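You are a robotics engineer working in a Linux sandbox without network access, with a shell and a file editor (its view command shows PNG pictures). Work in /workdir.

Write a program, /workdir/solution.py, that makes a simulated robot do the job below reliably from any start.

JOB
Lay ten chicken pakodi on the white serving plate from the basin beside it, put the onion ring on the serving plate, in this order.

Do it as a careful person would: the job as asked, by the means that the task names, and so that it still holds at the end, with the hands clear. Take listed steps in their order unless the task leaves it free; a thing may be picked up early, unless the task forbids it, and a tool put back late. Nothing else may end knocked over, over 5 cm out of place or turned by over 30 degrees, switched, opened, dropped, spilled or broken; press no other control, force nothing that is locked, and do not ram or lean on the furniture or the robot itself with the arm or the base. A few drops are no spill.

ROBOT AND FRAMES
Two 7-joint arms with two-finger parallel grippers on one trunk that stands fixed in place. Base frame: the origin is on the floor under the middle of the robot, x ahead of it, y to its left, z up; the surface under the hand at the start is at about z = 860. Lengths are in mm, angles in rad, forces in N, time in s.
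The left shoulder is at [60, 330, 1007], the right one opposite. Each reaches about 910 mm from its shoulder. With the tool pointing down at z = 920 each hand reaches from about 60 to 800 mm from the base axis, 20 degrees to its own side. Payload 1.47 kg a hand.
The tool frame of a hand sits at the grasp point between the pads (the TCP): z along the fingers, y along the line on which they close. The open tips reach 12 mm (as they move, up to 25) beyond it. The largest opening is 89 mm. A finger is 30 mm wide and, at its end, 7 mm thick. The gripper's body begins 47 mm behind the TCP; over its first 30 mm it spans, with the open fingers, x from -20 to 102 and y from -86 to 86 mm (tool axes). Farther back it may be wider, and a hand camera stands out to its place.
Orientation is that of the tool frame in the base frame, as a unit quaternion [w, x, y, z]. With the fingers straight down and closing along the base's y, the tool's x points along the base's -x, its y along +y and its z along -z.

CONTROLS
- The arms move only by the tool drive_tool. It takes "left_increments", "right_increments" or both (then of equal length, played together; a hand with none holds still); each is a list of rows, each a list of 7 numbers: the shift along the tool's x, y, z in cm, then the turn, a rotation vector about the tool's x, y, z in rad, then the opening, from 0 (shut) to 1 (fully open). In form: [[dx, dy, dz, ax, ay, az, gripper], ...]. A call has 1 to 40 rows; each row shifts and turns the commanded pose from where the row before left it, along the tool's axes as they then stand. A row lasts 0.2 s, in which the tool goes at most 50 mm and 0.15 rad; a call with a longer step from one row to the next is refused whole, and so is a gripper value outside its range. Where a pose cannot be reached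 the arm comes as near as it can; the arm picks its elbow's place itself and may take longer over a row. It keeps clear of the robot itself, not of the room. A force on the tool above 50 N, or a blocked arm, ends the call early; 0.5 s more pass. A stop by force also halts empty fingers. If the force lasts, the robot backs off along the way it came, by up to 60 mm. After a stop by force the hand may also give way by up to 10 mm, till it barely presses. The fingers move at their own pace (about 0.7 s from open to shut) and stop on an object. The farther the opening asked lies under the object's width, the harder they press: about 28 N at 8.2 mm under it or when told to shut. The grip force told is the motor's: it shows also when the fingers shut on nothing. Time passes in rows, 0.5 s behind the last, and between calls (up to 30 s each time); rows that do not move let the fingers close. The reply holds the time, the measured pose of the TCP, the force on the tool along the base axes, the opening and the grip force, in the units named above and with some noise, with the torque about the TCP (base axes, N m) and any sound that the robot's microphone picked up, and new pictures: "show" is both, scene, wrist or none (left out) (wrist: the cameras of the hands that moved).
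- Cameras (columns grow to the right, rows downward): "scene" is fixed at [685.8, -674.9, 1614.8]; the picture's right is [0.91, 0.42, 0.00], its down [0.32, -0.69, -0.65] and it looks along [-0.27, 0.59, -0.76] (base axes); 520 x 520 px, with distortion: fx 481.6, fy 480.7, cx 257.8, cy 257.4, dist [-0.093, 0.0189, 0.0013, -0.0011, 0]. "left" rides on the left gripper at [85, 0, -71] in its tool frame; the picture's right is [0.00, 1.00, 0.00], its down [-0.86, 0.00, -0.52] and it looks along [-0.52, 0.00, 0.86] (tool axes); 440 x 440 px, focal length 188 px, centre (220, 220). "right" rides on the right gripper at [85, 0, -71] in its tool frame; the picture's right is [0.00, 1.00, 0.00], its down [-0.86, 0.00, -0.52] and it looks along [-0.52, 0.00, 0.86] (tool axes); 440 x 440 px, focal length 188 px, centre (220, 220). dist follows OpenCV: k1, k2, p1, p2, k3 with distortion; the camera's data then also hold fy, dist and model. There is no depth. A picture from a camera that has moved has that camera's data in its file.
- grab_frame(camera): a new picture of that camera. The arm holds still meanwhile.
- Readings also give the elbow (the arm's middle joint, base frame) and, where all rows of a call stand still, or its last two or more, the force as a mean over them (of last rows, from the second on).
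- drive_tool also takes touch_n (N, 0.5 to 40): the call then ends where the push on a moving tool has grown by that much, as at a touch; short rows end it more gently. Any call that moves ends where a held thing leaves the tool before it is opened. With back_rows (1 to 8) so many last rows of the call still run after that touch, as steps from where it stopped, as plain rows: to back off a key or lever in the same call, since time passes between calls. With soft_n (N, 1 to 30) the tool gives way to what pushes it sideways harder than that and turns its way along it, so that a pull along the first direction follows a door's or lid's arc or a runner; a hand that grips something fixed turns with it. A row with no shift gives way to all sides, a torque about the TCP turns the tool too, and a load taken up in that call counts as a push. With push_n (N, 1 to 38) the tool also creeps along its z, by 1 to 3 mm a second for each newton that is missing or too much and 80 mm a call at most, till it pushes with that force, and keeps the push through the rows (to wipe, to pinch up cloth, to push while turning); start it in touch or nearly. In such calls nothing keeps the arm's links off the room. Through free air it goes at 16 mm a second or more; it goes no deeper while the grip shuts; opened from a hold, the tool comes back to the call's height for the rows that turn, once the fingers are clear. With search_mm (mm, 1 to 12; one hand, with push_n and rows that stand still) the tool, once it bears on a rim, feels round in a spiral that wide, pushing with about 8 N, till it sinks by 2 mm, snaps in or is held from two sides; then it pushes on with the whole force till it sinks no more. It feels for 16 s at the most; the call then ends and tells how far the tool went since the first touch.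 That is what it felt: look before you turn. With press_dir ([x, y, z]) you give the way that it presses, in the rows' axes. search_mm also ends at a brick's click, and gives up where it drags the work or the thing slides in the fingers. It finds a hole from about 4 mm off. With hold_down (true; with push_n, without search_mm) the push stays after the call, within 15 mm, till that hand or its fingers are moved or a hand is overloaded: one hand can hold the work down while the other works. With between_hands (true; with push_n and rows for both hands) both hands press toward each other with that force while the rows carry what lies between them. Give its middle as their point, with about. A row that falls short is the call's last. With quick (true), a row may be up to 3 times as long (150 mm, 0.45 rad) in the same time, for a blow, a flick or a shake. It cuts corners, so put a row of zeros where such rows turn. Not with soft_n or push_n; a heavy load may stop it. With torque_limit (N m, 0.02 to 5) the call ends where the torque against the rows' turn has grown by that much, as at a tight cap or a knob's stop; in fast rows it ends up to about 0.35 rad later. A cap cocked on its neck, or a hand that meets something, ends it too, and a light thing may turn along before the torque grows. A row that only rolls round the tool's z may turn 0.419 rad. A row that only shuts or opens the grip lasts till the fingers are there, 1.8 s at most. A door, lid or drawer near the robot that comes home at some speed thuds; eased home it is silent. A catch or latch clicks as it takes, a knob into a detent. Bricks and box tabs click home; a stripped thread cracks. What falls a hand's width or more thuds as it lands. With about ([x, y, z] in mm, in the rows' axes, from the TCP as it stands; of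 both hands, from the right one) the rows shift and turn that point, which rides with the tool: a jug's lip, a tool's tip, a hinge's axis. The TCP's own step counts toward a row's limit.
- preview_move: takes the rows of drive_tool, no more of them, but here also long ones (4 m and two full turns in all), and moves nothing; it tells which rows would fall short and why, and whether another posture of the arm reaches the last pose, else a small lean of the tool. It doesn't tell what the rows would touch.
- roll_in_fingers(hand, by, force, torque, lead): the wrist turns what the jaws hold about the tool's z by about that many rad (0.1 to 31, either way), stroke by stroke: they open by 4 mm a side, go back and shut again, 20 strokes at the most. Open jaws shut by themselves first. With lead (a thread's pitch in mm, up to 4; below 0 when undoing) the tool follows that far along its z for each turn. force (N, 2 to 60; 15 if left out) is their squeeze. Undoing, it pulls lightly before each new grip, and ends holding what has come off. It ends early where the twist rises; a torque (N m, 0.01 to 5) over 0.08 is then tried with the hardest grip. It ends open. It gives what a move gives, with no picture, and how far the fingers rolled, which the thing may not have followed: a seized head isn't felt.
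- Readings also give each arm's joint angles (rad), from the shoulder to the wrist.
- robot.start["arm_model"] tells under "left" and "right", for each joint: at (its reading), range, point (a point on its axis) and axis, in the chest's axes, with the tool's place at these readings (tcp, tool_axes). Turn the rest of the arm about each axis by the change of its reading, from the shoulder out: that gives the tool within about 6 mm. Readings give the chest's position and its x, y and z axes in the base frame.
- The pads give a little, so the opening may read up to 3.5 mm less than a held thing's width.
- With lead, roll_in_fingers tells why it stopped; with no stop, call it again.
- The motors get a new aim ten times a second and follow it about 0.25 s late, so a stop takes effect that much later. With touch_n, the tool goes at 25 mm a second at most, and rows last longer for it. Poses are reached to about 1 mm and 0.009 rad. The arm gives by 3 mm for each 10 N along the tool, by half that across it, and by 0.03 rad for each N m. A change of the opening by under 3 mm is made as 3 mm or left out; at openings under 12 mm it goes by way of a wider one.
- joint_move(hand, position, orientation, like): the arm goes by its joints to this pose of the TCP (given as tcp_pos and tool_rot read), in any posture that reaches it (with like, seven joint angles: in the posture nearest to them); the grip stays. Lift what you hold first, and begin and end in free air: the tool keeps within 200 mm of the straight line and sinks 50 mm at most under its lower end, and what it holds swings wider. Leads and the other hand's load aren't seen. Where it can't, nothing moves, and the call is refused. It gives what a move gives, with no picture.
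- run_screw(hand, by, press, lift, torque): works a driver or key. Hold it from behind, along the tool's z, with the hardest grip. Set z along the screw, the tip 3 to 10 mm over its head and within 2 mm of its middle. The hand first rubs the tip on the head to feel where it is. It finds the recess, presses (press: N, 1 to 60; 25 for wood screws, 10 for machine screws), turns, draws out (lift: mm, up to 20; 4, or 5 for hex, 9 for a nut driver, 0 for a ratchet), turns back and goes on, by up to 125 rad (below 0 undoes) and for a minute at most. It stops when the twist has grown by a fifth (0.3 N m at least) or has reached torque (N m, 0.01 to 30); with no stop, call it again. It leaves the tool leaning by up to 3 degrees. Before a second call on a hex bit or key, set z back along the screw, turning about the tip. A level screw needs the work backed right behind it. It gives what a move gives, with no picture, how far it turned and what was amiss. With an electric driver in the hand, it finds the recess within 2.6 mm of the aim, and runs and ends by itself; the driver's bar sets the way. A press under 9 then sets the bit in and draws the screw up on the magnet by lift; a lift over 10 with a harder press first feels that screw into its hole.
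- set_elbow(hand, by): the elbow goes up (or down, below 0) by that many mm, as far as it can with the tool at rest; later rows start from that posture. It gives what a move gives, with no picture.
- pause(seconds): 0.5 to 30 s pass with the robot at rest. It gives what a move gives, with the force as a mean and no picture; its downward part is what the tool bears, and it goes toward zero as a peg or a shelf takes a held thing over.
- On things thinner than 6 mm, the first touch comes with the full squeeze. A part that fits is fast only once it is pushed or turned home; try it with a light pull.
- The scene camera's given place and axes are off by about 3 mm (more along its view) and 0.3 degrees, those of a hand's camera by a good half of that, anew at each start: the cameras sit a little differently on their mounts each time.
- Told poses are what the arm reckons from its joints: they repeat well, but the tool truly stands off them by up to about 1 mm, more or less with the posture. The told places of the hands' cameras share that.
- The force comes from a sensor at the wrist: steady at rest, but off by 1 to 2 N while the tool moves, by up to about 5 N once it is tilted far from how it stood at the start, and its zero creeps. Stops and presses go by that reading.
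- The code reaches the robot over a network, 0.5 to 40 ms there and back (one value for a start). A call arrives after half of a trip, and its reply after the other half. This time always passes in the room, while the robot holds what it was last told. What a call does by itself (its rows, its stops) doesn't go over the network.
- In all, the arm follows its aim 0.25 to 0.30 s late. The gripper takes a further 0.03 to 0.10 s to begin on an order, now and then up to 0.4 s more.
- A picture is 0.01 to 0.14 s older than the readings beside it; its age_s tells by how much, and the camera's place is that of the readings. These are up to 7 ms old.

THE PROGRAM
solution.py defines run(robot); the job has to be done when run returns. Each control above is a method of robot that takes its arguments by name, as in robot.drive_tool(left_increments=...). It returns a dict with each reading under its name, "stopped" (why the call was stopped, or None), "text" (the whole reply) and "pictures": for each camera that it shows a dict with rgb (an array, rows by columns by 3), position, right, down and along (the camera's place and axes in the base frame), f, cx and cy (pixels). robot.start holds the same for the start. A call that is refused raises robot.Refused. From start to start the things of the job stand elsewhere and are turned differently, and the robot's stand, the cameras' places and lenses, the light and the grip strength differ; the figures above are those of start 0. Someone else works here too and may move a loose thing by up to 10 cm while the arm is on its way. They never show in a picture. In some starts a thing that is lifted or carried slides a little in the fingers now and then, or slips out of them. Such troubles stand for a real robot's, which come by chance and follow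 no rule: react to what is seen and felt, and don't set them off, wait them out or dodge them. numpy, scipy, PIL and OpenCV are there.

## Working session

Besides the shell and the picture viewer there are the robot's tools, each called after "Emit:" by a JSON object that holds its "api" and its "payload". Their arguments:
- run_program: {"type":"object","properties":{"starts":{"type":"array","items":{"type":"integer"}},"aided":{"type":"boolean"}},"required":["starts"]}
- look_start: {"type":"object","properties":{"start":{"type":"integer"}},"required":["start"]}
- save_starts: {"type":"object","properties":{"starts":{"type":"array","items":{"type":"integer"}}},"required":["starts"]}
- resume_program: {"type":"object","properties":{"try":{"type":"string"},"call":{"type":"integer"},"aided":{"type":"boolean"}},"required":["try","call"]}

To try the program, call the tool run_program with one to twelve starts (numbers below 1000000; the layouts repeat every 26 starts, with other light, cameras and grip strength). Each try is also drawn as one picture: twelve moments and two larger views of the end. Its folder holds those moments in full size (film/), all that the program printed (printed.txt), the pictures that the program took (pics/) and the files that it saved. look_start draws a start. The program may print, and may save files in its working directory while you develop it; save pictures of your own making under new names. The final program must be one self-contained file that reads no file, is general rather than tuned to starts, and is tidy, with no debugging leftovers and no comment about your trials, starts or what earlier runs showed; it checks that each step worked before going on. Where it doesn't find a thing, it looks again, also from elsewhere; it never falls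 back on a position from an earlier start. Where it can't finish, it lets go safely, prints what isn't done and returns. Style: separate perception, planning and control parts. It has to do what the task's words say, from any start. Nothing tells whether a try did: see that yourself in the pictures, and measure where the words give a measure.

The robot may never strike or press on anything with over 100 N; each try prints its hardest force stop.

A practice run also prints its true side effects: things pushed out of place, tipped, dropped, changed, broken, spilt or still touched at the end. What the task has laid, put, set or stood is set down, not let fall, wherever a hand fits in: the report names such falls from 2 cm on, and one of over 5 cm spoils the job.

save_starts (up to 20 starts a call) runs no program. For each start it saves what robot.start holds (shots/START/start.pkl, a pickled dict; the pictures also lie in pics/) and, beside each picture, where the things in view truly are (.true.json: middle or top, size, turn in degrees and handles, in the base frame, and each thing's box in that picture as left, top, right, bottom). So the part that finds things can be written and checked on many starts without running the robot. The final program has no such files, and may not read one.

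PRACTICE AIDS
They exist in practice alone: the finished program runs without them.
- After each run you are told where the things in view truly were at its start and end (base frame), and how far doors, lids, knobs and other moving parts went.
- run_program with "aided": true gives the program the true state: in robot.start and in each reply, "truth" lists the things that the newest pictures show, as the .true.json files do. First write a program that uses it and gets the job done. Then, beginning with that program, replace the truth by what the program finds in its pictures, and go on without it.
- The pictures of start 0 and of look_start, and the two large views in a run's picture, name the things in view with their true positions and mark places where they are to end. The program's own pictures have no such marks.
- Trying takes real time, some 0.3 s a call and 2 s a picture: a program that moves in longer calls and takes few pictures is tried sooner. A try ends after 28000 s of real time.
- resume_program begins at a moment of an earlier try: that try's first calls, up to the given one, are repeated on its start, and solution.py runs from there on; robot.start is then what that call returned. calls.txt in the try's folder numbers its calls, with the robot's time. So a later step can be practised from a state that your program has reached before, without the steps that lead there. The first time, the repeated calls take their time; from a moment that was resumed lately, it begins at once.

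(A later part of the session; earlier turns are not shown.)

View /workdir/dev/m1.png

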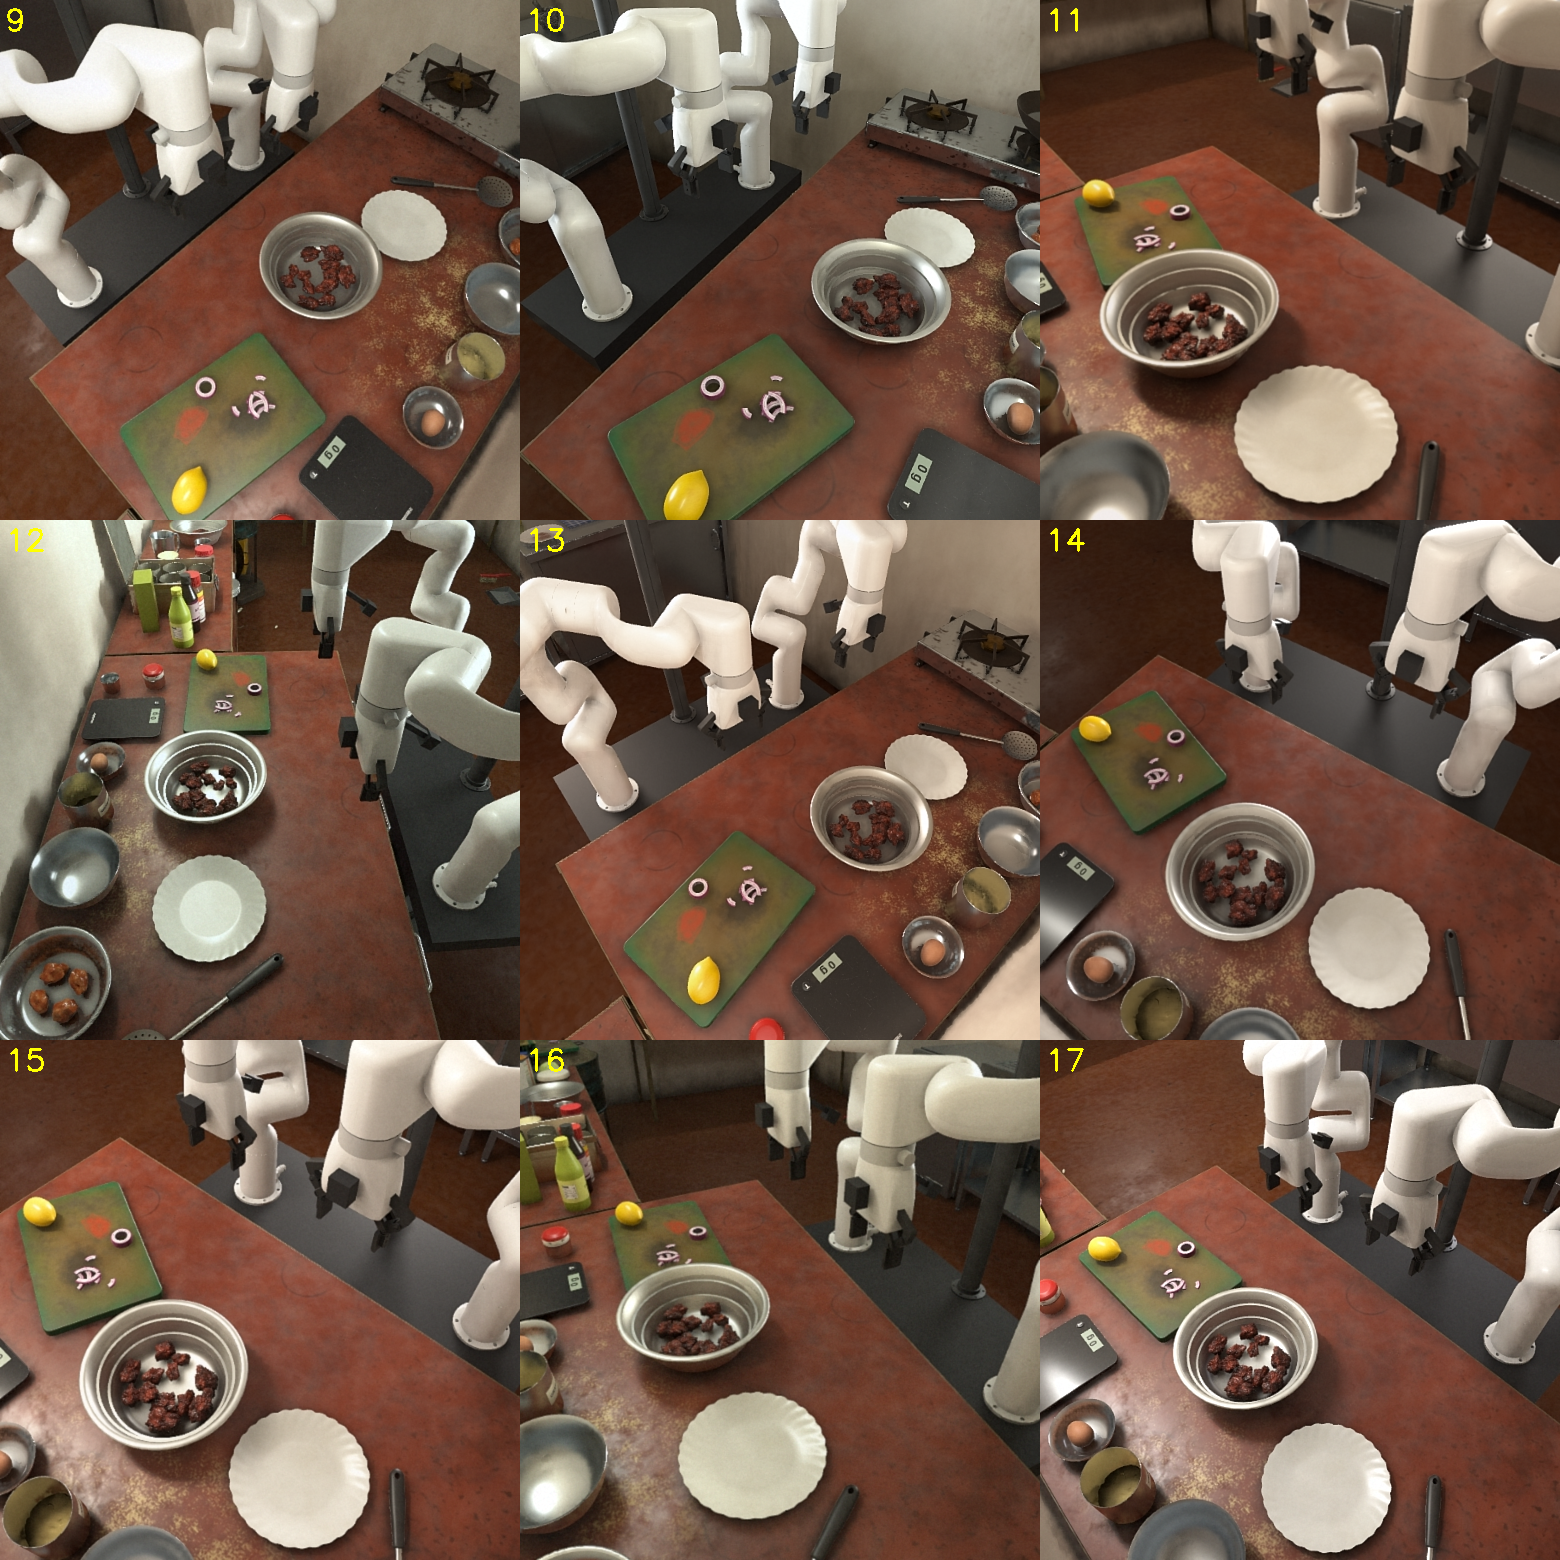

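View /workdir/dev/m2.png

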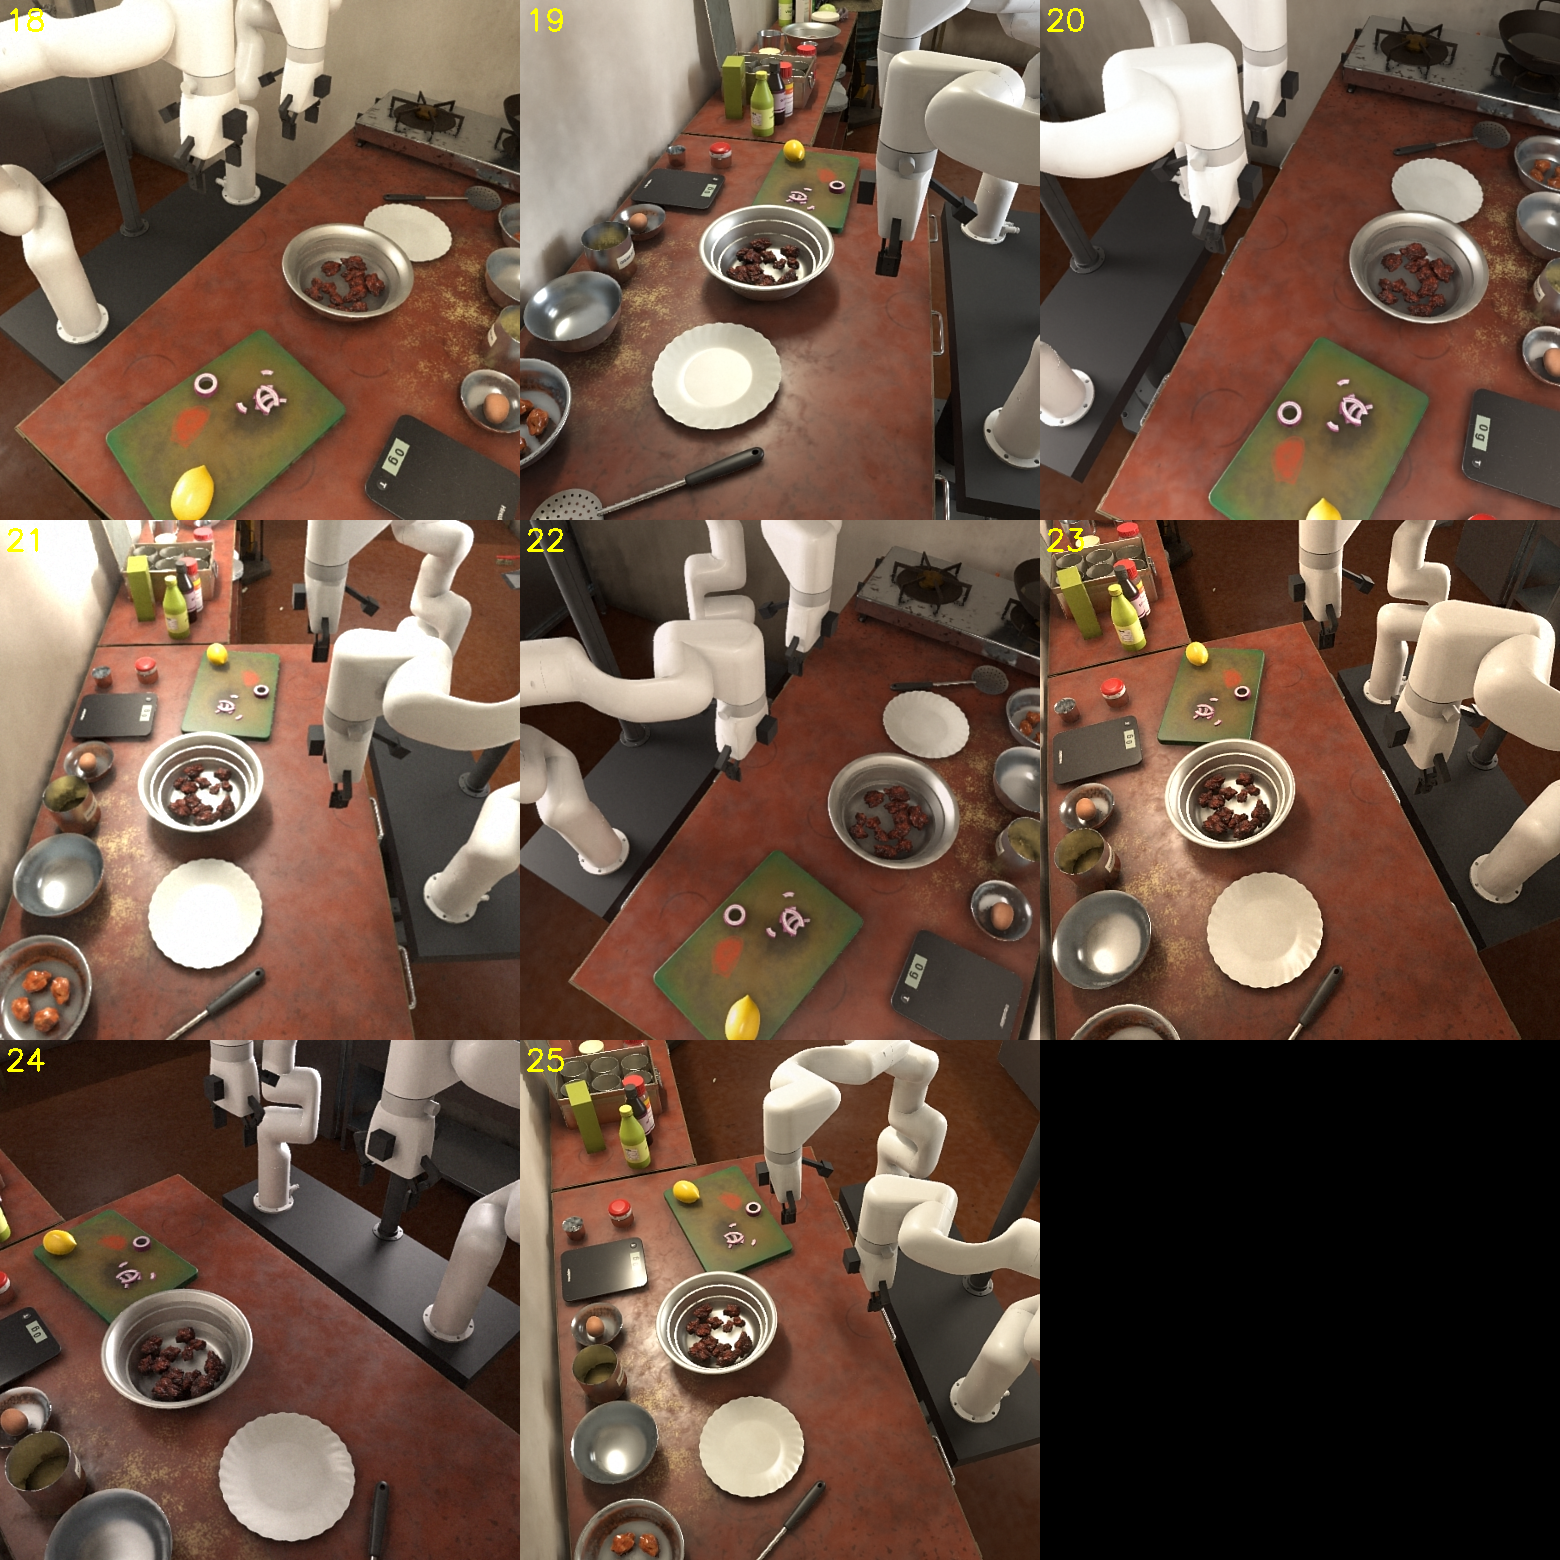

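```bash
cd /workdir; cat > dev/t2.py <<'E'
import pickle, numpy as np, cv2, json
for s in range(26):
    t=json.load(open(f'shots/{s}/pics/000_scene.true.json'))['things']
    P=sorted([x for x in t if x['name']=='chicken pakodi'],key=lambda p:p['size'])
    c=np.array([p['centre'] for p in P])
    print(s,np.round(c.mean(0)),[p['tilt'] for p in P], c[:,2].max())
E
python3 dev/t2.py
```

```text
0 [621. -91. 878.] [8, 61, 34, 16, 144, 143, 24, 47, 41, 170, 47, 95] 885.0
1 [644. -83. 878.] [8, 61, 34, 16, 144, 143, 24, 47, 41, 170, 47, 95] 885.0
2 [638.  20. 878.] [8, 61, 34, 16, 144, 143, 24, 47, 41, 170, 47, 95] 885.0
3 [654.  23. 878.] [8, 61, 34, 16, 144, 143, 24, 47, 41, 170, 47, 95] 885.0
4 [555. -87. 878.] [8, 61, 34, 16, 144, 143, 24, 47, 41, 170, 47, 95] 885.0
5 [629. 119. 878.] [8, 61, 34, 16, 144, 143, 24, 47, 41, 170, 47, 95] 885.0
6 [626. 116. 878.] [8, 61, 34, 16, 144, 143, 24, 47, 41, 170, 47, 95] 885.0
7 [584. -34. 878.] [8, 61, 34, 16, 144, 143, 24, 47, 41, 170, 47, 95] 885.0
8 [640.  23. 878.] [8, 61, 34, 16, 144, 143, 24, 47, 41, 170, 47, 95] 885.0
9 [551.  72. 878.] [8, 61, 34, 16, 144, 143, 24, 47, 41, 170, 47, 95] 885.0
10 [667. -85. 878.] [8, 61, 34, 16, 144, 143, 24, 47, 41, 170, 47, 95] 885.0
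11 [657. -23. 878.] [8, 61, 34, 16, 144, 143, 24, 47, 41, 170, 47, 95] 885.0
12 [658. 114. 878.] [8, 61, 34, 16, 144, 143, 24, 47, 41, 170, 47, 95] 885.0
13 [652.  76. 878.] [8, 61, 34, 16, 144, 143, 24, 47, 41, 170, 47, 95] 885.0
14 [652.  76. 878.] [8, 61, 34, 16, 144, 143, 24, 47, 41, 170, 47, 95] 885.0
15 [652. -24. 878.] [8, 61, 34, 16, 144, 143, 24, 47, 41, 170, 47, 95] 885.0
16 [620.  11. 878.] [8, 61, 34, 16, 144, 143, 24, 47, 41, 170, 47, 95] 885.0
17 [605.   4. 878.] [8, 61, 34, 16, 144, 143, 24, 47, 41, 170, 47, 95] 885.0
18 [572.  26. 878.] [8, 61, 34, 16, 144, 143, 24, 47, 41, 170, 47, 95] 885.0
19 [599. 104. 878.] [8, 61, 34, 16, 144, 143, 24, 47, 41, 170, 47, 95] 885.0
20 [688. 114. 878.] [8, 61, 34, 16, 144, 143, 24, 47, 41, 170, 47, 95] 885.0
21 [642. 116. 878.] [8, 61, 34, 16, 144, 143, 24, 47, 41, 170, 47, 95] 885.0
22 [652.   9. 878.] [8, 61, 34, 16, 144, 143, 24, 47, 41, 170, 47, 95] 885.0
23 [614.   9. 878.] [8, 61, 34, 16, 144, 143, 24, 47, 41, 170, 47, 95] 885.0
24 [683. 100. 878.] [8, 61, 34, 16, 144, 143, 24, 47, 41, 170, 47, 95] 885.0
25 [651.  60. 878.] [8, 61, 34, 16, 144, 143, 24, 47, 41, 170, 47, 95] 885.0
```

```bash
cd /workdir; cat > dev/t3.py <<'E'
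import pickle, numpy as np
from scipy.spatial.transform import Rotation as Ro
for s in range(0,26,3):
    d=pickle.load(open(f'shots/{s}/start.pkl','rb'))
    for h in('left','right'):
        q=d[h+'_tool_rot']; R=Ro.from_quat([*q[1:],q[0]]).as_matrix()
        p=d['pictures'][h]
        print(s,h,np.round(R.T@(p['position']-d[h+'_tcp_pos']),1),np.round(R.T@p['along'],3),p['f'],p.get('dist'),p['rgb'].shape,d[h+'_joint angles'])
E
python3 dev/t3.py
cat > solution.py <<'E'
import numpy as np, pickle, time
from scipy.spatial.transform import Rotation as Ro

SH={'left':np.array([60,330,1007.]),'right':np.array([60,-330,1007.])}
def rot(q): return Ro.from_quat([*q[1:],q[0]]).as_matrix()
def Rz(a): return Ro.from_rotvec([0,0,a]).as_matrix()
def tool(yaw,pitch=0,roll=0):
    # yaw: direction of tool x (camera side); pitch>0 raises the camera
    return Rz(yaw)@np.diag([1,-1,-1.])@Ro.from_rotvec([0,pitch,0]).as_matrix()@Ro.from_rotvec([roll,0,0]).as_matrix()
class Arm:
    def __init__(s,robot,h):
        s.r=robot;s.h=h;s.last=robot.start;s.g=1.0
    @property
    def p(s): return np.array(s.last[s.h+'_tcp_pos'],float)
    @property
    def R(s): return rot(s.last[s.h+'_tool_rot'])
    def rows(s,way,g):
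        p,R=s.p,s.R; rows=[]
        for P,Q in way:
            rv=Ro.from_matrix(R.T@Q).as_rotvec()
            n=int(max(1,np.ceil(np.linalg.norm(P-p)/40),np.ceil(np.linalg.norm(rv)/0.14)))
            for i in range(n):
                Ri=R@Ro.from_rotvec(rv*i/n).as_matrix()
                rows.append([*(Ri.T@(P-p)/n/10),*(rv/n),g])
            p,R=np.array(P,float),Q
        return [[float(v) for v in r] for r in rows]
    def go(s,way,g=None,**kw):
        if g is not None: s.g=g
        rows=s.rows(way,s.g)
        t=time.time()
        for i in range(0,len(rows),40):
            s.last=s.r.drive_tool(**{s.h+'_increments':rows[i:i+40]},**kw)
        P,Q=way[-1]
        print('go',len(rows),'rows err',np.round(s.p-P,1),np.round(Ro.from_matrix(s.R.T@Q).as_rotvec(),3),s.last['stopped'],s.last[s.h+'_joint angles'],'F',s.last[s.h+'_force'],'clock',s.last['clock'],'real %.1f'%(time.time()-t))
        return s.last
    def grip(s,w):
        s.g=w/88.9
        s.last=s.r.drive_tool(**{s.h+'_increments':[[0,0,0,0,0,0,s.g]]})
        print('grip',w,s.last[s.h+'_width'],s.last[s.h+'_gripper_force'],s.last[s.h+'_force'],s.last['clock'])
def run(robot):
    log=[]
    L=Arm(robot,'left');Rr=Arm(robot,'right')
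    T=robot.start['truth']
    print(type(T), str(T)[:300])
    things=T if isinstance(T,list) else T['things']
    B=np.array([t for t in things if t['name']=='pakodi basin'][0]['centre'])
    PL=np.array([t for t in things if t['name']=='serving plate'][0]['centre'])
    Rr.go([(np.array([280,-380,1150.]),Rr.R)])
    hd=np.arctan2(B[1]-330,B[0]-60)
    def view(c,z,yaw,pitch):
        R=tool(yaw,pitch); return np.array([c[0],c[1],z])-R@[85,0,-71],R
    def snap(cam='left'):
        t=time.time();r=robot.grab_frame(camera=cam); log.append(r); print('snap %.1f'%(time.time()-t))
    p,R=view(B,1130,hd,0.54)
    rows=L.rows([(np.array([450,80,1150.]),tool(np.pi+1.2)),(p,R)],1.0)
    print(robot.preview_move(left_increments=rows[:40])['text'])
    L.go([(np.array([450,80,1150.]),tool(np.pi+1.2)),(p,R)]); snap(); snap('scene')
    print(L.last['text'])
    u=np.array([np.cos(hd),np.sin(hd),0]);v=np.array([-u[1],u[0],0])
    for z,d in((1100,0*u),(1100,50*v),(1100,-50*v),(1100,-50*u),(1100,40*u),(1100,-100*u),(1100,100*v),(1100,-100*v)):
        L.go([view(B+d,z,hd,0.54)]); snap()
    L.go([view(B,1100,hd+0.8,0.3)]); snap()
    L.go([view(B,1100,hd-0.8,0.3)]); snap()
    hp=np.arctan2(PL[1]-330,PL[0]-60)
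    L.go([view(PL,1100,hp,0.54)]); snap()
    L.go([view(PL+[0,60,0],1100,hp,0.54)]); snap()
    L.go([view(PL+[0,-60,0],1100,hp,0.54)]); snap()
    # feel the plate
    L.grip(0); snap()
    for r in (0,40,60,80,100):
        p=np.array([PL[0],PL[1]+r,915.])
        L.go([(p,tool(0))]); 
        L.go([(p-[0,0,35],tool(0))],touch_n=3); print('  touch r',r,L.p, L.last['text'] if r==0 else '')
        L.go([(p,tool(0))]); 
    # grip a piece
    P=[t for t in things if t['name']=='chicken pakodi']
    pc=[t for t in P if t['size'][0]==63 and t['size'][1]==42][0]
    c=np.array(pc['centre']); yaw=np.radians(pc['yaw'])+np.pi
    R=tool(yaw,0)
    L.go([(np.array([PL[0],PL[1],1000.]),tool(0)),(np.array([c[0],c[1],1000.]),R)],g=62/88.9); snap()
    L.go([(np.array([c[0],c[1],930.]),R)]); snap()
    L.go([(np.array([c[0],c[1],891.]),R)],touch_n=4); snap(); snap('scene')
    for w in (56,52,49,46,43,40,37,34,31,28,0):
        L.grip(w)
    snap()
    L.go([(np.array([c[0],c[1],1000.]),R)]); snap()
    L.go([(np.array([PL[0],PL[1],1000.]),R),(np.array([PL[0],PL[1],920.]),R)]); snap()
    L.go([(np.array([PL[0],PL[1],880.]),R)],touch_n=2); snap()
    L.grip(55)
    L.go([(np.array([PL[0],PL[1],1000.]),R)]); snap()
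    pickle.dump(log,open('log.pkl','wb'))
E
```

```text
0 left [ 84.6  -0.1 -71.7] [-0.519  0.     0.855] 187.5 None (440, 440, 3) [0.956, -0.321, -0.284, 1.834, -0.089, 1.616, -2.461]
0 right [ 85.4  -0.1 -71. ] [-0.518 -0.     0.855] 187.5 None (440, 440, 3) [1.208, -0.604, -0.469, 1.937, -0.264, 1.751, -2.377]
3 left [ 84.5  -0.4 -71.6] [-0.517  0.002  0.856] 187.5 None (440, 440, 3) [1.494, -0.513, -0.798, 1.751, -0.365, 1.754, -2.445]
3 right [ 85.3   0.1 -71. ] [-0.517  0.001  0.856] 187.5 None (440, 440, 3) [1.0, -0.37, -0.333, 1.751, -0.12, 1.742, -2.473]
6 left [ 85.2   0.5 -71.7] [-0.518  0.002  0.855] 187.5 None (440, 440, 3) [1.351, -0.806, -0.459, 1.859, -0.36, 2.005, -2.278]
6 right [ 85.   -0.3 -71.2] [-0.519  0.001  0.855] 187.5 None (440, 440, 3) [0.693, -0.178, -0.044, 1.58, -0.009, 1.738, -2.492]
9 left [ 85.2   0.  -71.3] [-0.517  0.     0.856] 187.5 None (440, 440, 3) [1.038, -0.553, -0.384, 2.053, -0.197, 1.607, -2.442]
9 right [ 85.4   0.5 -70.7] [-0.517  0.001  0.856] 187.5 None (440, 440, 3) [0.726, -0.183, -0.082, 1.55, -0.016, 1.775, -2.499]
12 left [ 85.3  -0.2 -71.4] [-0.518  0.001  0.855] 187.5 None (440, 440, 3) [1.21, -0.812, -0.618, 2.068, -0.443, 1.763, -2.477]
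12 right [ 84.8   0.1 -71. ] [-0.517  0.     0.856] 187.5 None (440, 440, 3) [0.764, -0.218, -0.098, 1.737, -0.023, 1.62, -2.475]
15 left [ 85.4  -0.6 -72. ] [-0.517  0.001  0.856] 187.5 None (440, 440, 3) [0.794, -0.293, -0.161, 1.747, -0.047, 1.682, -2.51]
15 right [ 85.    0.4 -70.7] [-0.517  0.001  0.856] 187.5 None (440, 440, 3) [1.073, -0.482, -0.394, 1.944, -0.18, 1.646, -2.435]
18 left [ 84.6   0.1 -71.6] [-0.517 -0.001  0.856] 187.5 None (440, 440, 3) [1.311, -0.548, -0.538, 1.927, -0.272, 1.691, -2.337]
18 right [ 85.7  -0.2 -70.9] [-0.516 -0.001  0.857] 187.5 None (440, 440, 3) [1.045, -0.333, -0.361, 1.686, -0.117, 1.768, -2.463]
21 left [ 85.7   0.3 -71.6] [-0.515  0.001  0.857] 187.5 None (440, 440, 3) [0.583, -0.511, -0.265, 2.051, -0.127, 1.587, -2.794]
21 right [ 84.7  -0.  -71.1] [-0.515  0.001  0.857] 187.5 None (440, 440, 3) [0.642, -0.017, 0.089, 1.396, 0.003, 1.761, -2.409]
24 left [ 84.7   0.  -71.7] [-0.515  0.     0.857] 187.5 None (440, 440, 3) [1.183, -0.714, -0.426, 1.899, -0.29, 1.897, -2.382]
24 right [ 85.6   0.  -71. ] [-0.516 -0.     0.856] 187.5 None (440, 440, 3) [0.712, -0.192, -0.065, 1.6, -0.012, 1.735, -2.496]
```

Emit:
{"api": "run_program", "payload": {"starts": [0], "aided": true}}

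```text
start 0: the program ran to its end; ended at 76 s after 76 calls; force stops 0; side effects: none; picture: runs/003_start0/film.png
truly, at the start (base frame, mm): serving plate middle [612.0, 201.0, 871.0], turned -84.0 degrees; chicken pakodi middle [676.0, -124.0, 877.0], turned 43.0 degrees; chicken pakodi middle [619.0, -43.0, 875.0], turned -157.0 degrees; chicken pakodi middle [567.0, -114.0, 875.0], turned -50.0 degrees; chicken pakodi middle [650.0, -68.0, 876.0], turned 155.0 degrees; chicken pakodi middle [569.0, -48.0, 876.0], turned -117.0 degrees; chicken pakodi middle [621.0, -124.0, 873.0], turned -9.0 degrees; chicken pakodi middle [606.0, -16.0, 885.0], turned -156.0 degrees; chicken pakodi middle [578.0, -148.0, 879.0], turned 1.0 degrees; chicken pakodi middle [654.0, -102.0, 883.0], turned 55.0 degrees; chicken pakodi middle [594.0, -107.0, 875.0], turned 61.0 degrees; chicken pakodi middle [647.0, -157.0, 880.0], turned 21.0 degrees; chicken pakodi middle [673.0, -43.0, 883.0], turned 135.0 degrees; onion ring middle [548.0, -423.0, 887.0], turned -93.0 degrees; pakodi basin middle [619.0, -88.0, 904.0], turned -88.0 degrees; onion slice middle [607.0, -323.0, 882.0], turned -137.0 degrees
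truly, at the end (base frame, mm): serving plate middle [602.0, 209.0, 871.0], turned -84.0 degrees; chicken pakodi middle [674.0, -123.0, 877.0], turned 43.0 degrees; chicken pakodi middle [617.0, -42.0, 875.0], turned -157.0 degrees; chicken pakodi middle [566.0, -113.0, 875.0], turned -50.0 degrees; chicken pakodi middle [648.0, -67.0, 876.0], turned 156.0 degrees; chicken pakodi middle [567.0, -47.0, 876.0], turned -117.0 degrees; chicken pakodi middle [619.0, -123.0, 873.0], turned -9.0 degrees; chicken pakodi middle [604.0, -15.0, 885.0], turned -156.0 degrees; chicken pakodi middle [576.0, -147.0, 879.0], turned 0.0 degrees; chicken pakodi middle [652.0, -101.0, 883.0], turned 55.0 degrees; chicken pakodi middle [592.0, -106.0, 875.0], turned 61.0 degrees; chicken pakodi middle [645.0, -156.0, 879.0], turned 23.0 degrees; chicken pakodi middle [671.0, -42.0, 883.0], turned 135.0 degrees; onion ring middle [548.0, -423.0, 887.0], turned -93.0 degrees; skimmer middle [650.0, 415.0, 869.0], turned 35.0 degrees; pakodi basin middle [617.0, -86.0, 904.0], turned -88.0 degrees
truly, parts that move: middle table drawer slides from 0 (shut) to 330 (open) mm: 0 at the start, 0 to 0 on the way, 0 at the end; left table drawer slides from 0 (shut) to 330 (open) mm: 0 at the start, 0 to 0 on the way, 0 at the end
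6  0.004] None [0.365, 0.333, -0.354, 1.789, 0.138, 1.037, -0.038] F [-0.2, 0.2, 0.1] clock 47.4 real 1.7
go 1 rows err [-0.2 -0.1  9.2] [-0.002  0.    -0.002] stopped in row 1 (left hand): the force on the tool changed by as much as was asked; the commanded pose now lies on the row's line, as far along as the tool got [0.358, 0.368, -0.344, 1.815, 0.145, 0.981, -0.045] F [0.1, -0.3, 2.2] clock 49.4 real 4.2
  touch r 100 [611.8 300.9 889.2] 
go 1 rows err [0.2 0.3 0.1] [ 0.002  0.002 -0.002] None [0.356, 0.34, -0.346, 1.777, 0.133, 1.049, -0.038] F [0.1, 0.2, 0.0] clock 50.3 real 2.2
go 12 rows err [ 1.7  0.4 -0.2] [-0.    -0.007  0.002] None [0.815, 0.621, -0.288, 1.101, 0.161, 1.443, 1.66] F [0.3, 0.1, 0.5] clock 53.3 real 4.8
snap 1.7
go 2 rows err [-0.7 -0.9 -0.4] [-0.001  0.009  0.   ] None [0.859, 0.623, -0.321, 1.309, 0.206, 1.239, 1.627] F [0.6, -0.6, 0.8] clock 54.3 real 2.3
snap 0.6
go 1 rows err [ 0.2 -1.1 35. ] [-0.001  0.009  0.   ] stopped in row 1 (left hand): the force on the tool changed by as much as was asked; the commanded pose now lies on the row's line, as far along as the tool got [0.857, 0.628, -0.319, 1.312, 0.206, 1.232, 1.627] F [-0.1, -0.1, 0.0] clock 55.4 real 2.4
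snap 1.0
snap 0.8
grip 56 56.6 0.1 [0.0, 0.0, 0.0] 56.4
grip 52 52.3 0.0 [0.0, -0.2, 0.0] 57.4
grip 49 49.1 0.1 [0.0, -0.1, -0.1] 58.7
grip 46 46.4 0.1 [0.1, -0.1, -0.1] 59.4
grip 43 43.3 0.1 [0.0, -0.1, -0.1] 60.7
grip 40 40.6 0.0 [0.0, -0.2, 0.1] 62.0
grip 37 37.1 0.0 [0.0, -0.1, 0.0] 63.3
grip 34 34.3 0.0 [0.0, -0.2, -0.1] 64.6
grip 31 31.2 0.0 [0.1, -0.2, 0.0] 65.3
grip 28 28.5 0.0 [-0.1, -0.1, -0.1] 66.6
grip 0 0.0 21.0 [-0.1, -0.1, 0.0] 67.8
snap 0.6
go 2 rows err [-0.5 -0.6  1. ] [ 0.    -0.004 -0.001] None [0.84, 0.616, -0.321, 1.114, 0.182, 1.438, 1.649] F [0.3, -0.3, 0.2] clock 68.9 real 2.4
snap 0.8
go 9 rows err [-1.1  0.5 -1. ] [-0.     0.004  0.   ] None [0.574, 0.387, -0.405, 1.709, 0.173, 1.082, 1.213] F [0.0, 0.0, -0.3] clock 71.4 real 5.4
snap 0.9
go 1 rows err [ 0.8 -0.4  9.3] [ 0.002  0.001 -0.001] stopped in row 1 (left hand): the force on the tool changed by as much as was asked; the commanded pose now lies on the row's line, as far along as the tool got [0.604, 0.431, -0.436, 1.744, 0.213, 1.012, 1.189] F [0.2, 0.0, 0.7] clock 73.6 real 4.4
snap 1.1
grip 55 55.4 0.1 [-0.1, -0.1, 0.0] 74.8
go 3 rows err [-0.4 -0.4 -0.1] [ 0.    -0.004 -0.001] None [0.604, 0.339, -0.452, 1.548, 0.145, 1.286, 1.234] F [0.1, 0.0, -0.7] clock 76.0 real 2.0
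snap 0.6
```

```bash
cd /workdir; ls runs/003_start0 runs/003_start0/pics | head -80; head -c 9000 runs/003_start0/printed.txt
```

```text
runs/003_start0:
calls.txt
film
film.png
log.pkl
pics
printed.txt
solution.py

runs/003_start0/pics:
000_left.json
000_left.png
000_right.json
000_right.png
000_scene.json
000_scene.png
005_left.json
005_left.png
006_scene.json
006_scene.png
008_left.json
008_left.png
010_left.json
010_left.png
012_left.json
012_left.png
015_left.json
015_left.png
017_left.json
017_left.png
019_left.json
019_left.png
021_left.json
021_left.png
024_left.json
024_left.png
026_left.json
026_left.png
028_left.json
028_left.png
031_left.json
031_left.png
033_left.json
033_left.png
035_left.json
035_left.png
037_left.json
037_left.png
058_left.json
058_left.png
060_left.json
060_left.png
063_left.json
063_left.png
064_scene.json
064_scene.png
078_left.json
078_left.png
080_left.json
080_left.png
082_left.json
082_left.png
085_left.json
085_left.png
088_left.json
088_left.png
<class 'list'> [{'name': 'serving plate', 'centre': [612.0, 201.0, 871.0], 'size': [224.0, 224.0, 22.0], 'yaw': -84.0, 'tilt': 0, 'foot_top_z': [860.0, 882.0]}, {'name': 'chicken pakodi', 'centre': [676.0, -124.0, 877.0], 'size': [46.0, 32.0, 30.0], 'yaw': 43.0, 'tilt': 16, 'foot_top_z': [856.0, 899.0]}, {'name': 
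go 5 rows err [-0.9  0.3  0.2] [0.002 0.    0.002] None [1.012, -1.061, -0.482, 2.105, -0.459, 2.0, -2.585] F [0.5, 0.4, 0.0] clock 1.6 real 4.2
every row is in reach
go 19 rows err [0.1 0.2 0.3] [0.002 0.002 0.001] None [0.876, 0.274, -0.262, 1.749, 0.129, 0.593, -0.084] F [-0.2, 0.1, -0.1] clock 6.1 real 8.8
snap 1.3
snap 0.9
clock: 6.1
left_tcp_pos: [589.9, -66.0, 1025.7]
left_tool_rot: [0.085, 0.915, -0.304, 0.252]
left_force: [-0.2, 0.1, -0.1]
left_wrist_torque: [-0.04, -0.02, 0.01]
left_width: 88.9
left_gripper_force: 0.0
left_joint angles: [0.876, 0.274, -0.262, 1.749, 0.129, 0.593, -0.084]
left_elbow: [152.1, 239.9, 1274.9]
right_tcp_pos: [279.7, -380.2, 1150.1]
right_tool_rot: [-0.001, 0.0, 1.0, 0.0]
right_force: [0.4, -0.1, 0.1]
right_wrist_torque: [0.01, 0.07, -0.01]
right_width: 88.9
right_gripper_force: 0.0
right_joint angles: [1.012, -1.059, -0.482, 2.103, -0.461, 2.002, -2.585]
right_elbow: [-43.0, -539.9, 1191.0]
left joints allow a turn about the tool's z of: [3.142, -3.665]
chest position: [0.1, -0.1, 1007.0]
chest axes: [[1.0, 0.0, 0.0], [0.0, 1.0, 0.0], [0.0, 0.0, 1.0]]
go 1 rows err [-0.4 -0.1  0.2] [-0.003 -0.003 -0.003] None [0.922, 0.302, -0.304, 1.806, 0.164, 0.508, -0.11] F [-0.1, 0.1, -0.1] clock 7.1 real 1.6
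snap 0.6
go 2 rows err [-0.2 -0.2 -0.5] [ 0.003  0.002 -0.001] None [0.813, 0.311, -0.279, 1.787, 0.248, 0.529, -0.255] F [-0.5, -0.5, -0.2] clock 8.1 real 1.9
snap 0.6
go 3 rows err [1.8 0.9 0.6] [ 0.003  0.002 -0.001] None [0.99, 0.312, -0.293, 1.789, 0.087, 0.518, 0.028] F [-0.3, 0.3, -0.1] clock 10.0 real 3.5
snap 0.6
go 2 rows err [-1.7 -0.1 -0.5] [-0.003 -0.001  0.002] None [0.942, 0.134, -0.305, 2.025, 0.077, 0.449, -0.049] F [-0.1, 0.0, -0.1] clock 11.8 real 3.0
snap 1.0
go 3 rows err [ 0.9 -0.4 -0. ] [-0.001  0.     0.002] None [0.899, 0.447, -0.305, 1.6, 0.22, 0.581, -0.134] F [0.3, -0.2, 0.3] clock 13.0 real 2.2
snap 0.7
go 4 rows err [-0.5  0.  -0.2] [-0.002 -0.004  0.001] None [0.995, -0.031, -0.351, 2.215, -0.031, 0.414, 0.026] F [0.0, 0.1, 0.1] clock 14.5 real 2.7
snap 0.6
go 4 rows err [ 0.7 -0.3 -0.3] [ 0.004  0.004 -0.005] None [0.77, 0.342, -0.33, 1.744, 0.363, 0.565, -0.419] F [-0.3, -0.4, 0.3] clock 15.9 real 2.5
snap 0.6
go 6 rows err [ 0.7 -0.   0.9] [-0.001  0.     0.002] None [1.173, 0.346, -0.408, 1.758, 0.079, 0.534, 0.127] F [-0.1, 0.1, 0.0] clock 18.5 real 3.6
snap 1.1
go 6 rows err [-0.1 -0.7 -0.1] [ 0.002 -0.004 -0.002] None [1.194, 0.56, -0.579, 1.323, 0.073, 1.134, 0.85] F [-0.2, -0.1, 0.1] clock 20.3 real 2.6
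snap 0.6
go 12 rows err [ 0.1  0.7 -1.1] [0.    0.006 0.   ] None [0.641, 0.511, -0.199, 1.306, 0.368, 1.185, -1.084] F [-0.2, -0.3, 0.3] clock 23.3 real 4.2
snap 0.7
go 9 rows err [-1.2 -1.1 -0.8] [ 0.005 -0.001  0.002] None [0.572, -0.138, -0.339, 2.323, -0.098, 0.408, 0.075] F [-0.1, 0.1, 0.0] clock 26.4 real 4.7
snap 0.9
go 2 rows err [-0.5  0.  -0.1] [0.007 0.001 0.001] None [0.63, -0.187, -0.522, 2.353, -0.04, 0.415, -0.106] F [-0.3, 0.1, 0.2] clock 27.4 real 1.7
snap 0.6
go 4 rows err [ 1.5  1.1 -0.5] [-0.01  -0.001  0.   ] None [0.651, -0.07, -0.305, 2.251, -0.211, 0.428, 0.283] F [0.1, 0.3, 0.6] clock 28.8 real 2.5
snap 0.7
grip 0 0.0 22.4 [-0.1, 0.0, 0.0] 30.2
snap 0.6
go 5 rows err [ 0.4  0.1 -0.3] [ 0.    -0.002  0.006] None [0.518, 0.386, -0.337, 1.714, 0.141, 1.063, 0.141] F [-0.1, 0.0, -0.2] clock 31.9 real 3.0
go 1 rows err [-0.1  0.   9.3] [ 0.    -0.002 -0.004] stopped in row 1 (left hand): the force on the tool changed by as much as was asked; the commanded pose now lies on the row's line, as far along as the tool got [0.511, 0.412, -0.325, 1.751, 0.152, 1.002, 0.126] F [-0.3, 0.0, 0.7] clock 33.9 real 4.3
  touch r 0 [611.9 201.  889.3] clock: 33.9
left_tcp_pos: [611.9, 201.0, 889.3]
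left_tool_rot: [0.0, 1.0, -0.002, 0.001]
left_force: [-0.3, 0.0, 0.7]
left_wrist_torque: [0.02, 0.01, 0.0]
left_width: 0.0
left_gripper_force: 21.8
left_joint angles: [0.511, 0.412, -0.325, 1.751, 0.152, 1.002, 0.126]
left_elbow: [209.9, 265.0, 1255.9]
right_tcp_pos: [279.7, -380.1, 1150.1]
right_tool_rot: [-0.001, 0.0, 1.0, 0.0]
right_force: [0.0, 0.2, 0.0]
right_wrist_torque: [-0.04, -0.01, -0.01]
right_width: 88.9
right_gripper_force: 0.0
right_joint angles: [1.012, -1.059, -0.482, 2.103, -0.461, 2.002, -2.585]
right_elbow: [-43.0, -539.9, 1191.0]
left joints allow a turn about the tool's z of: [3.316, -3.316]
chest position: [0.1, -0.1, 1007.0]
chest axes: [[1.0, 0.0, 0.0], [0.0, 1.0, 0.0], [0.0, 0.0, 1.0]]
stopped in row 1 (left hand): the force on the tool changed by as much as was asked; the commanded pose now lies on the row's line, as far along as the tool got
go 1 rows err [ 0.2  0.1 -0.3] [-0.002  0.     0.006] None [0.513, 0.386, -0.33, 1.712, 0.138, 1.066, 0.145] F [-0.2, 0.2, -0.1] clock 34.8 real 1.8
go 1 rows err [ 0.  -0.8  0.5] [-0.002  0.    -0.004] None [0.463, 0.36, -0.346, 1.749, 0.136, 1.056, 0.068] F [0.0, 0.0, 0.1] clock 36.3 real 2.6
go 1 rows err [ 0.3 -0.2  9.4] [-0.002  0.    -0.004] stopped in row 1 (left hand): the force on the tool changed by as much as was asked; the commanded pose now lies on the row's line, as far along as the tool got [0.454, 0.391, -0.335, 1.784, 0.148, 0.993, 0.058] F [0.0, 0.3, 0.5] clock 38.4 real 3.4
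  touch r 40 [612.3 240.8 889.4] 
go 1 rows err [-0.8  1.1  0. ] [0.006 0.002 0.006] None [0.452, 0.356, -0.339, 1.754, 0.14, 1.054, 0.07] F [-0.1, 0.1, 0.0] clock 39.9 real 3.0
go 1 rows err [ 0.  -0.7 -0.2] [-0.002  0.006 -0.004] None [0.428, 0.354, -0.346, 1.756, 0.134, 1.058, 0.031] F [0.1, -0.4, 0.0] clock 40.6 real 1.3
go 1 rows err [ 0.3  0.5 12.1] [ 0.002 -0.006 -0.002] stopped in row 1 (left hand): the force on the tool changed by as much as was asked; the commanded pose now lies on the row's line, as far along as the tool got [0.421, 0.374, -0.339, 1.801, 0.147, 0.986, 0.023] F [-0.3, 0.0, 0.6] clock 42.5 real 3.0
  touch r 60 [612.3 261.5 892.1] 
go 1 rows err [-0.4 -0.2 -0.9] [-0.004  0.008  0.006] None [0.424, 0.354, -0.342, 1.758, 0.131, 1.059, 0.044] F [-0.1, 0.0, -0.2] clock 43.2 real 1.4
go 1 rows err [0.6 0.  0.7] [ 0.002 -0.006 -0.002] None [0.396, 0.34, -0.349, 1.777, 0.134, 1.042, -0.005] F [-0.1, 0.1, 0.0] clock 44.1 real 1.6
go 1 rows err [ 0.4 -0.2 18.7] [ 0.002 -0.006 -0.002] stopped in row 1 (left hand): the force on the tool changed by as much as was asked; the commanded pose now lies on the row's line, as far along as the tool got [0.391, 0.36, -0.342, 1.801, 0.143, 0.998, -0.01] F [0.0, -0.1, 0.3] clock 45.8 real 3.8
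  touch r 80 [612.4 280.8 898.7] 
go 1 rows err [-0.1  0.   0. ] [-0.004  0.006 -0.002] None [0.391, 0.347, -0.346, 1.766, 0.129, 1.058, -0.002] F [-0.1, 0.0, 0.0] clock 46.5 real 1.8
go 1 rows err [-0.5  0.   0.2] [ 0.006 -0.006  0.004] None [0.365, 0.333, -0.354, 1.789, 0.138, 1.037, -0.038] F [-0.2, 0.2, 0.1] clock 47.4 real 1.7
go 1 rows err [-0.2 -0.1  9.2] [-0.002  0.    -0.002] stopped in row 1 (left hand): the force on the tool changed by as much as was asked; the commanded pose now lies on the row's line, as far along as the tool got [0.358, 0.368, -0.344, 1.815, 0.145, 0.981, -0.045] F [0.1, -0.3, 2.2] clock 49.4 real 4.2
  touch r 100 [611.8 300.9 889.2] 
go 1 rows err [0.2 0.3 0.1] [ 0.002  0.002 -0.002] None [0.356, 0.34, -0.346, 1.777, 0.133, 1.049, -0.038] F [0.1, 0.2, 0.0] clock 50.3 real 2.2
go 12 rows err [ 1.7  0.4 -0.2] [-0.    -0.007  0.002] None [0.815, 0.621, -0.288, 1.101, 0.161, 1.443, 1.66] F [0.3, 0.1, 0.5] clock 53.3 real 4.8
snap 1.7
go 2 rows err [-0.7 -0.9 -0.4] [-0.001  0.009  0.   ] None [0.859, 0.623, -0.321, 1.309, 0.206, 1.239, 1.627] F [0.6, -0.6, 0.8] clock 54.3 real 2.3
snap 0.6
go 1 rows err [ 0.2 -1.1 35. ] [-0.001  0.009  0.   ] stopped in row 1 (left hand): the force on the tool changed by as much as was asked; the commanded pose now lies on the row's line, as far along as the tool got [0.857, 0.628, -0.319, 1.312, 0.206, 1.232, 1.627] F [-0.1, -0.1, 0.0] clock 55.4 real 2.4
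snap 1.0
snap 0.8
grip 56 56.6 0.1 [0.0, 0.0, 0.0] 56.4
grip 52 52.3 0.0 [0.0, -0.2, 0.0] 57.4
grip 49 49.1 0.1 [0.0, -0.1, -0.1] 58.7
grip 46 46.4 0.1 [0.1, -0.1, -0.1] 59.4
grip 43 43.3 0.1 [0.0, -0.1, -0.1] 60.7
grip 40 40.6 0.0 [0.0, -0.2, 0.1] 62.0
grip 37 37.1 0.0 [0.0, -0.1, 0.0] 63.3
grip 34 34.3 0.0 [0.0, -0.2, -0.1] 64.6
grip 31 31.2 0.0 [0.1, -0.2, 0.0] 65.3
grip 28 28.5 0.0 [-0.1, -0.1, -0.1] 66.6
grip 0 0.0 21.0 [-0.1, -0.1, 0.0] 67.8
snap 0.6
go 2 rows err [-0.5 -0.6  1. ] [ 0.    -0.004 -0.001] None [0.84, 0.616, -0.321, 1.114, 0.182, 1.438, 1.649] F [0.3, -0.3, 0.2] clock 68.9 real 2.4
snap 0.8
go 9 rows err [-1.1  0.5 -1. ] [-0.     0.004  0.   ] None [0.574, 0.387, -0.405, 1.709, 0.173, 1.082, 1.213] F [0.0, 0.0, -0.3] clock 
```

View /workdir/runs/003_start0/film.png

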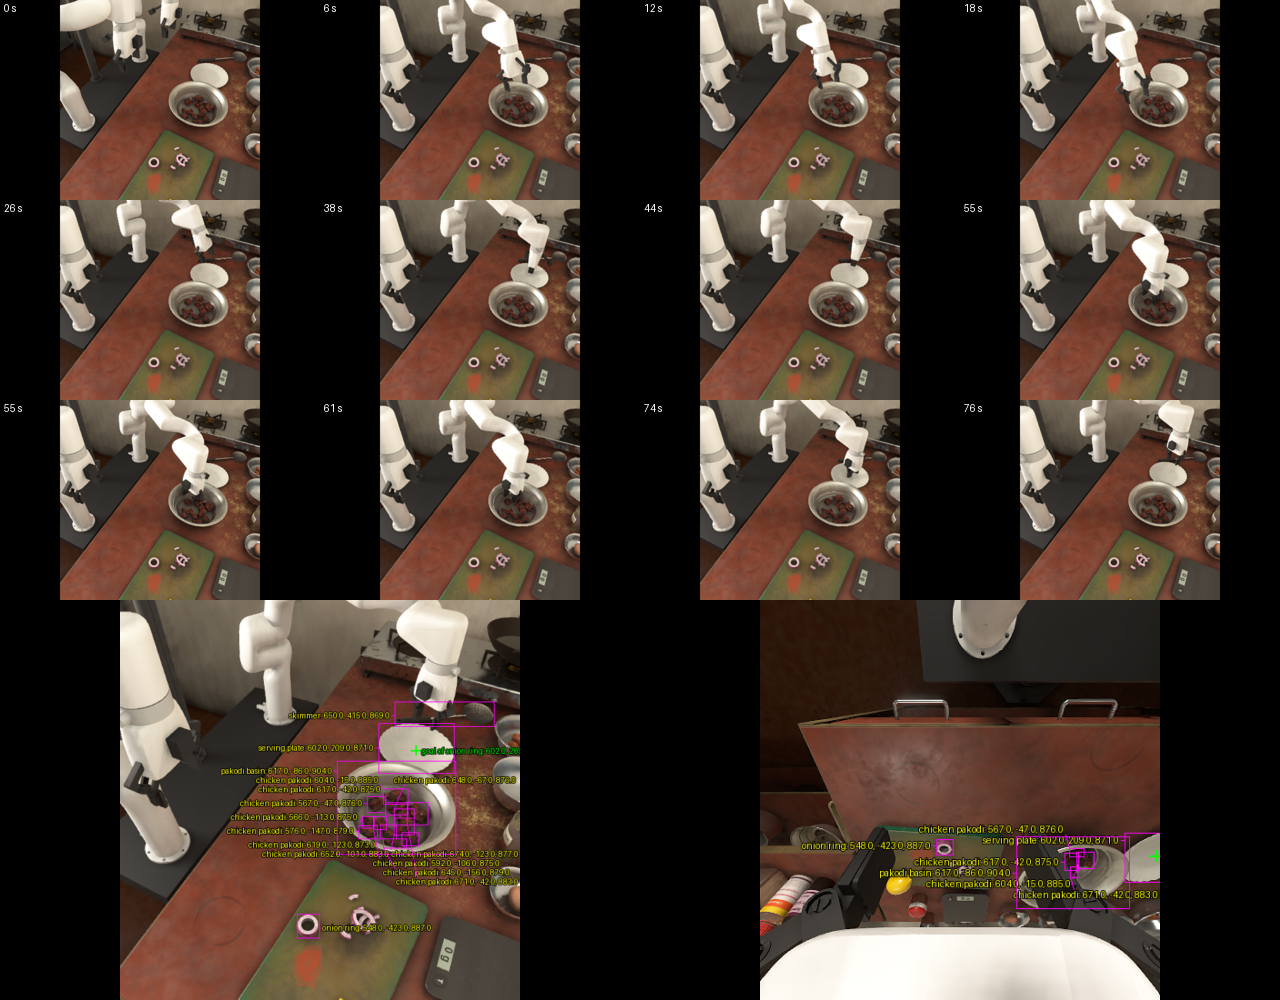

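```bash
cd /workdir; cat > dev/mm.py <<'E'
import sys,cv2,numpy as np
out=sys.argv[1];cols=int(sys.argv[2]);fs=sys.argv[3:]
ims=[]
for f in fs:
    im=cv2.imread(f); 
    if im.shape[0]!=440: im=cv2.resize(im,(440,440),interpolation=cv2.INTER_AREA)
    cv2.putText(im,f.split('/')[-1][:-4],(3,14),0,0.5,(0,255,255),1); ims.append(im)
while len(ims)%cols: ims.append(np.zeros_like(ims[0]))
cv2.imwrite(out,np.vstack([np.hstack(ims[i:i+cols]) for i in range(0,len(ims),cols)]))
E
cd runs/003_start0/pics; python3 /workdir/dev/mm.py /workdir/dev/a.png 3 008_left.png 010_left.png 019_left.png 026_left.png 031_left.png 037_left.png 058_left.png 063_left.png 064_scene.png
```

```text
(no output)
```

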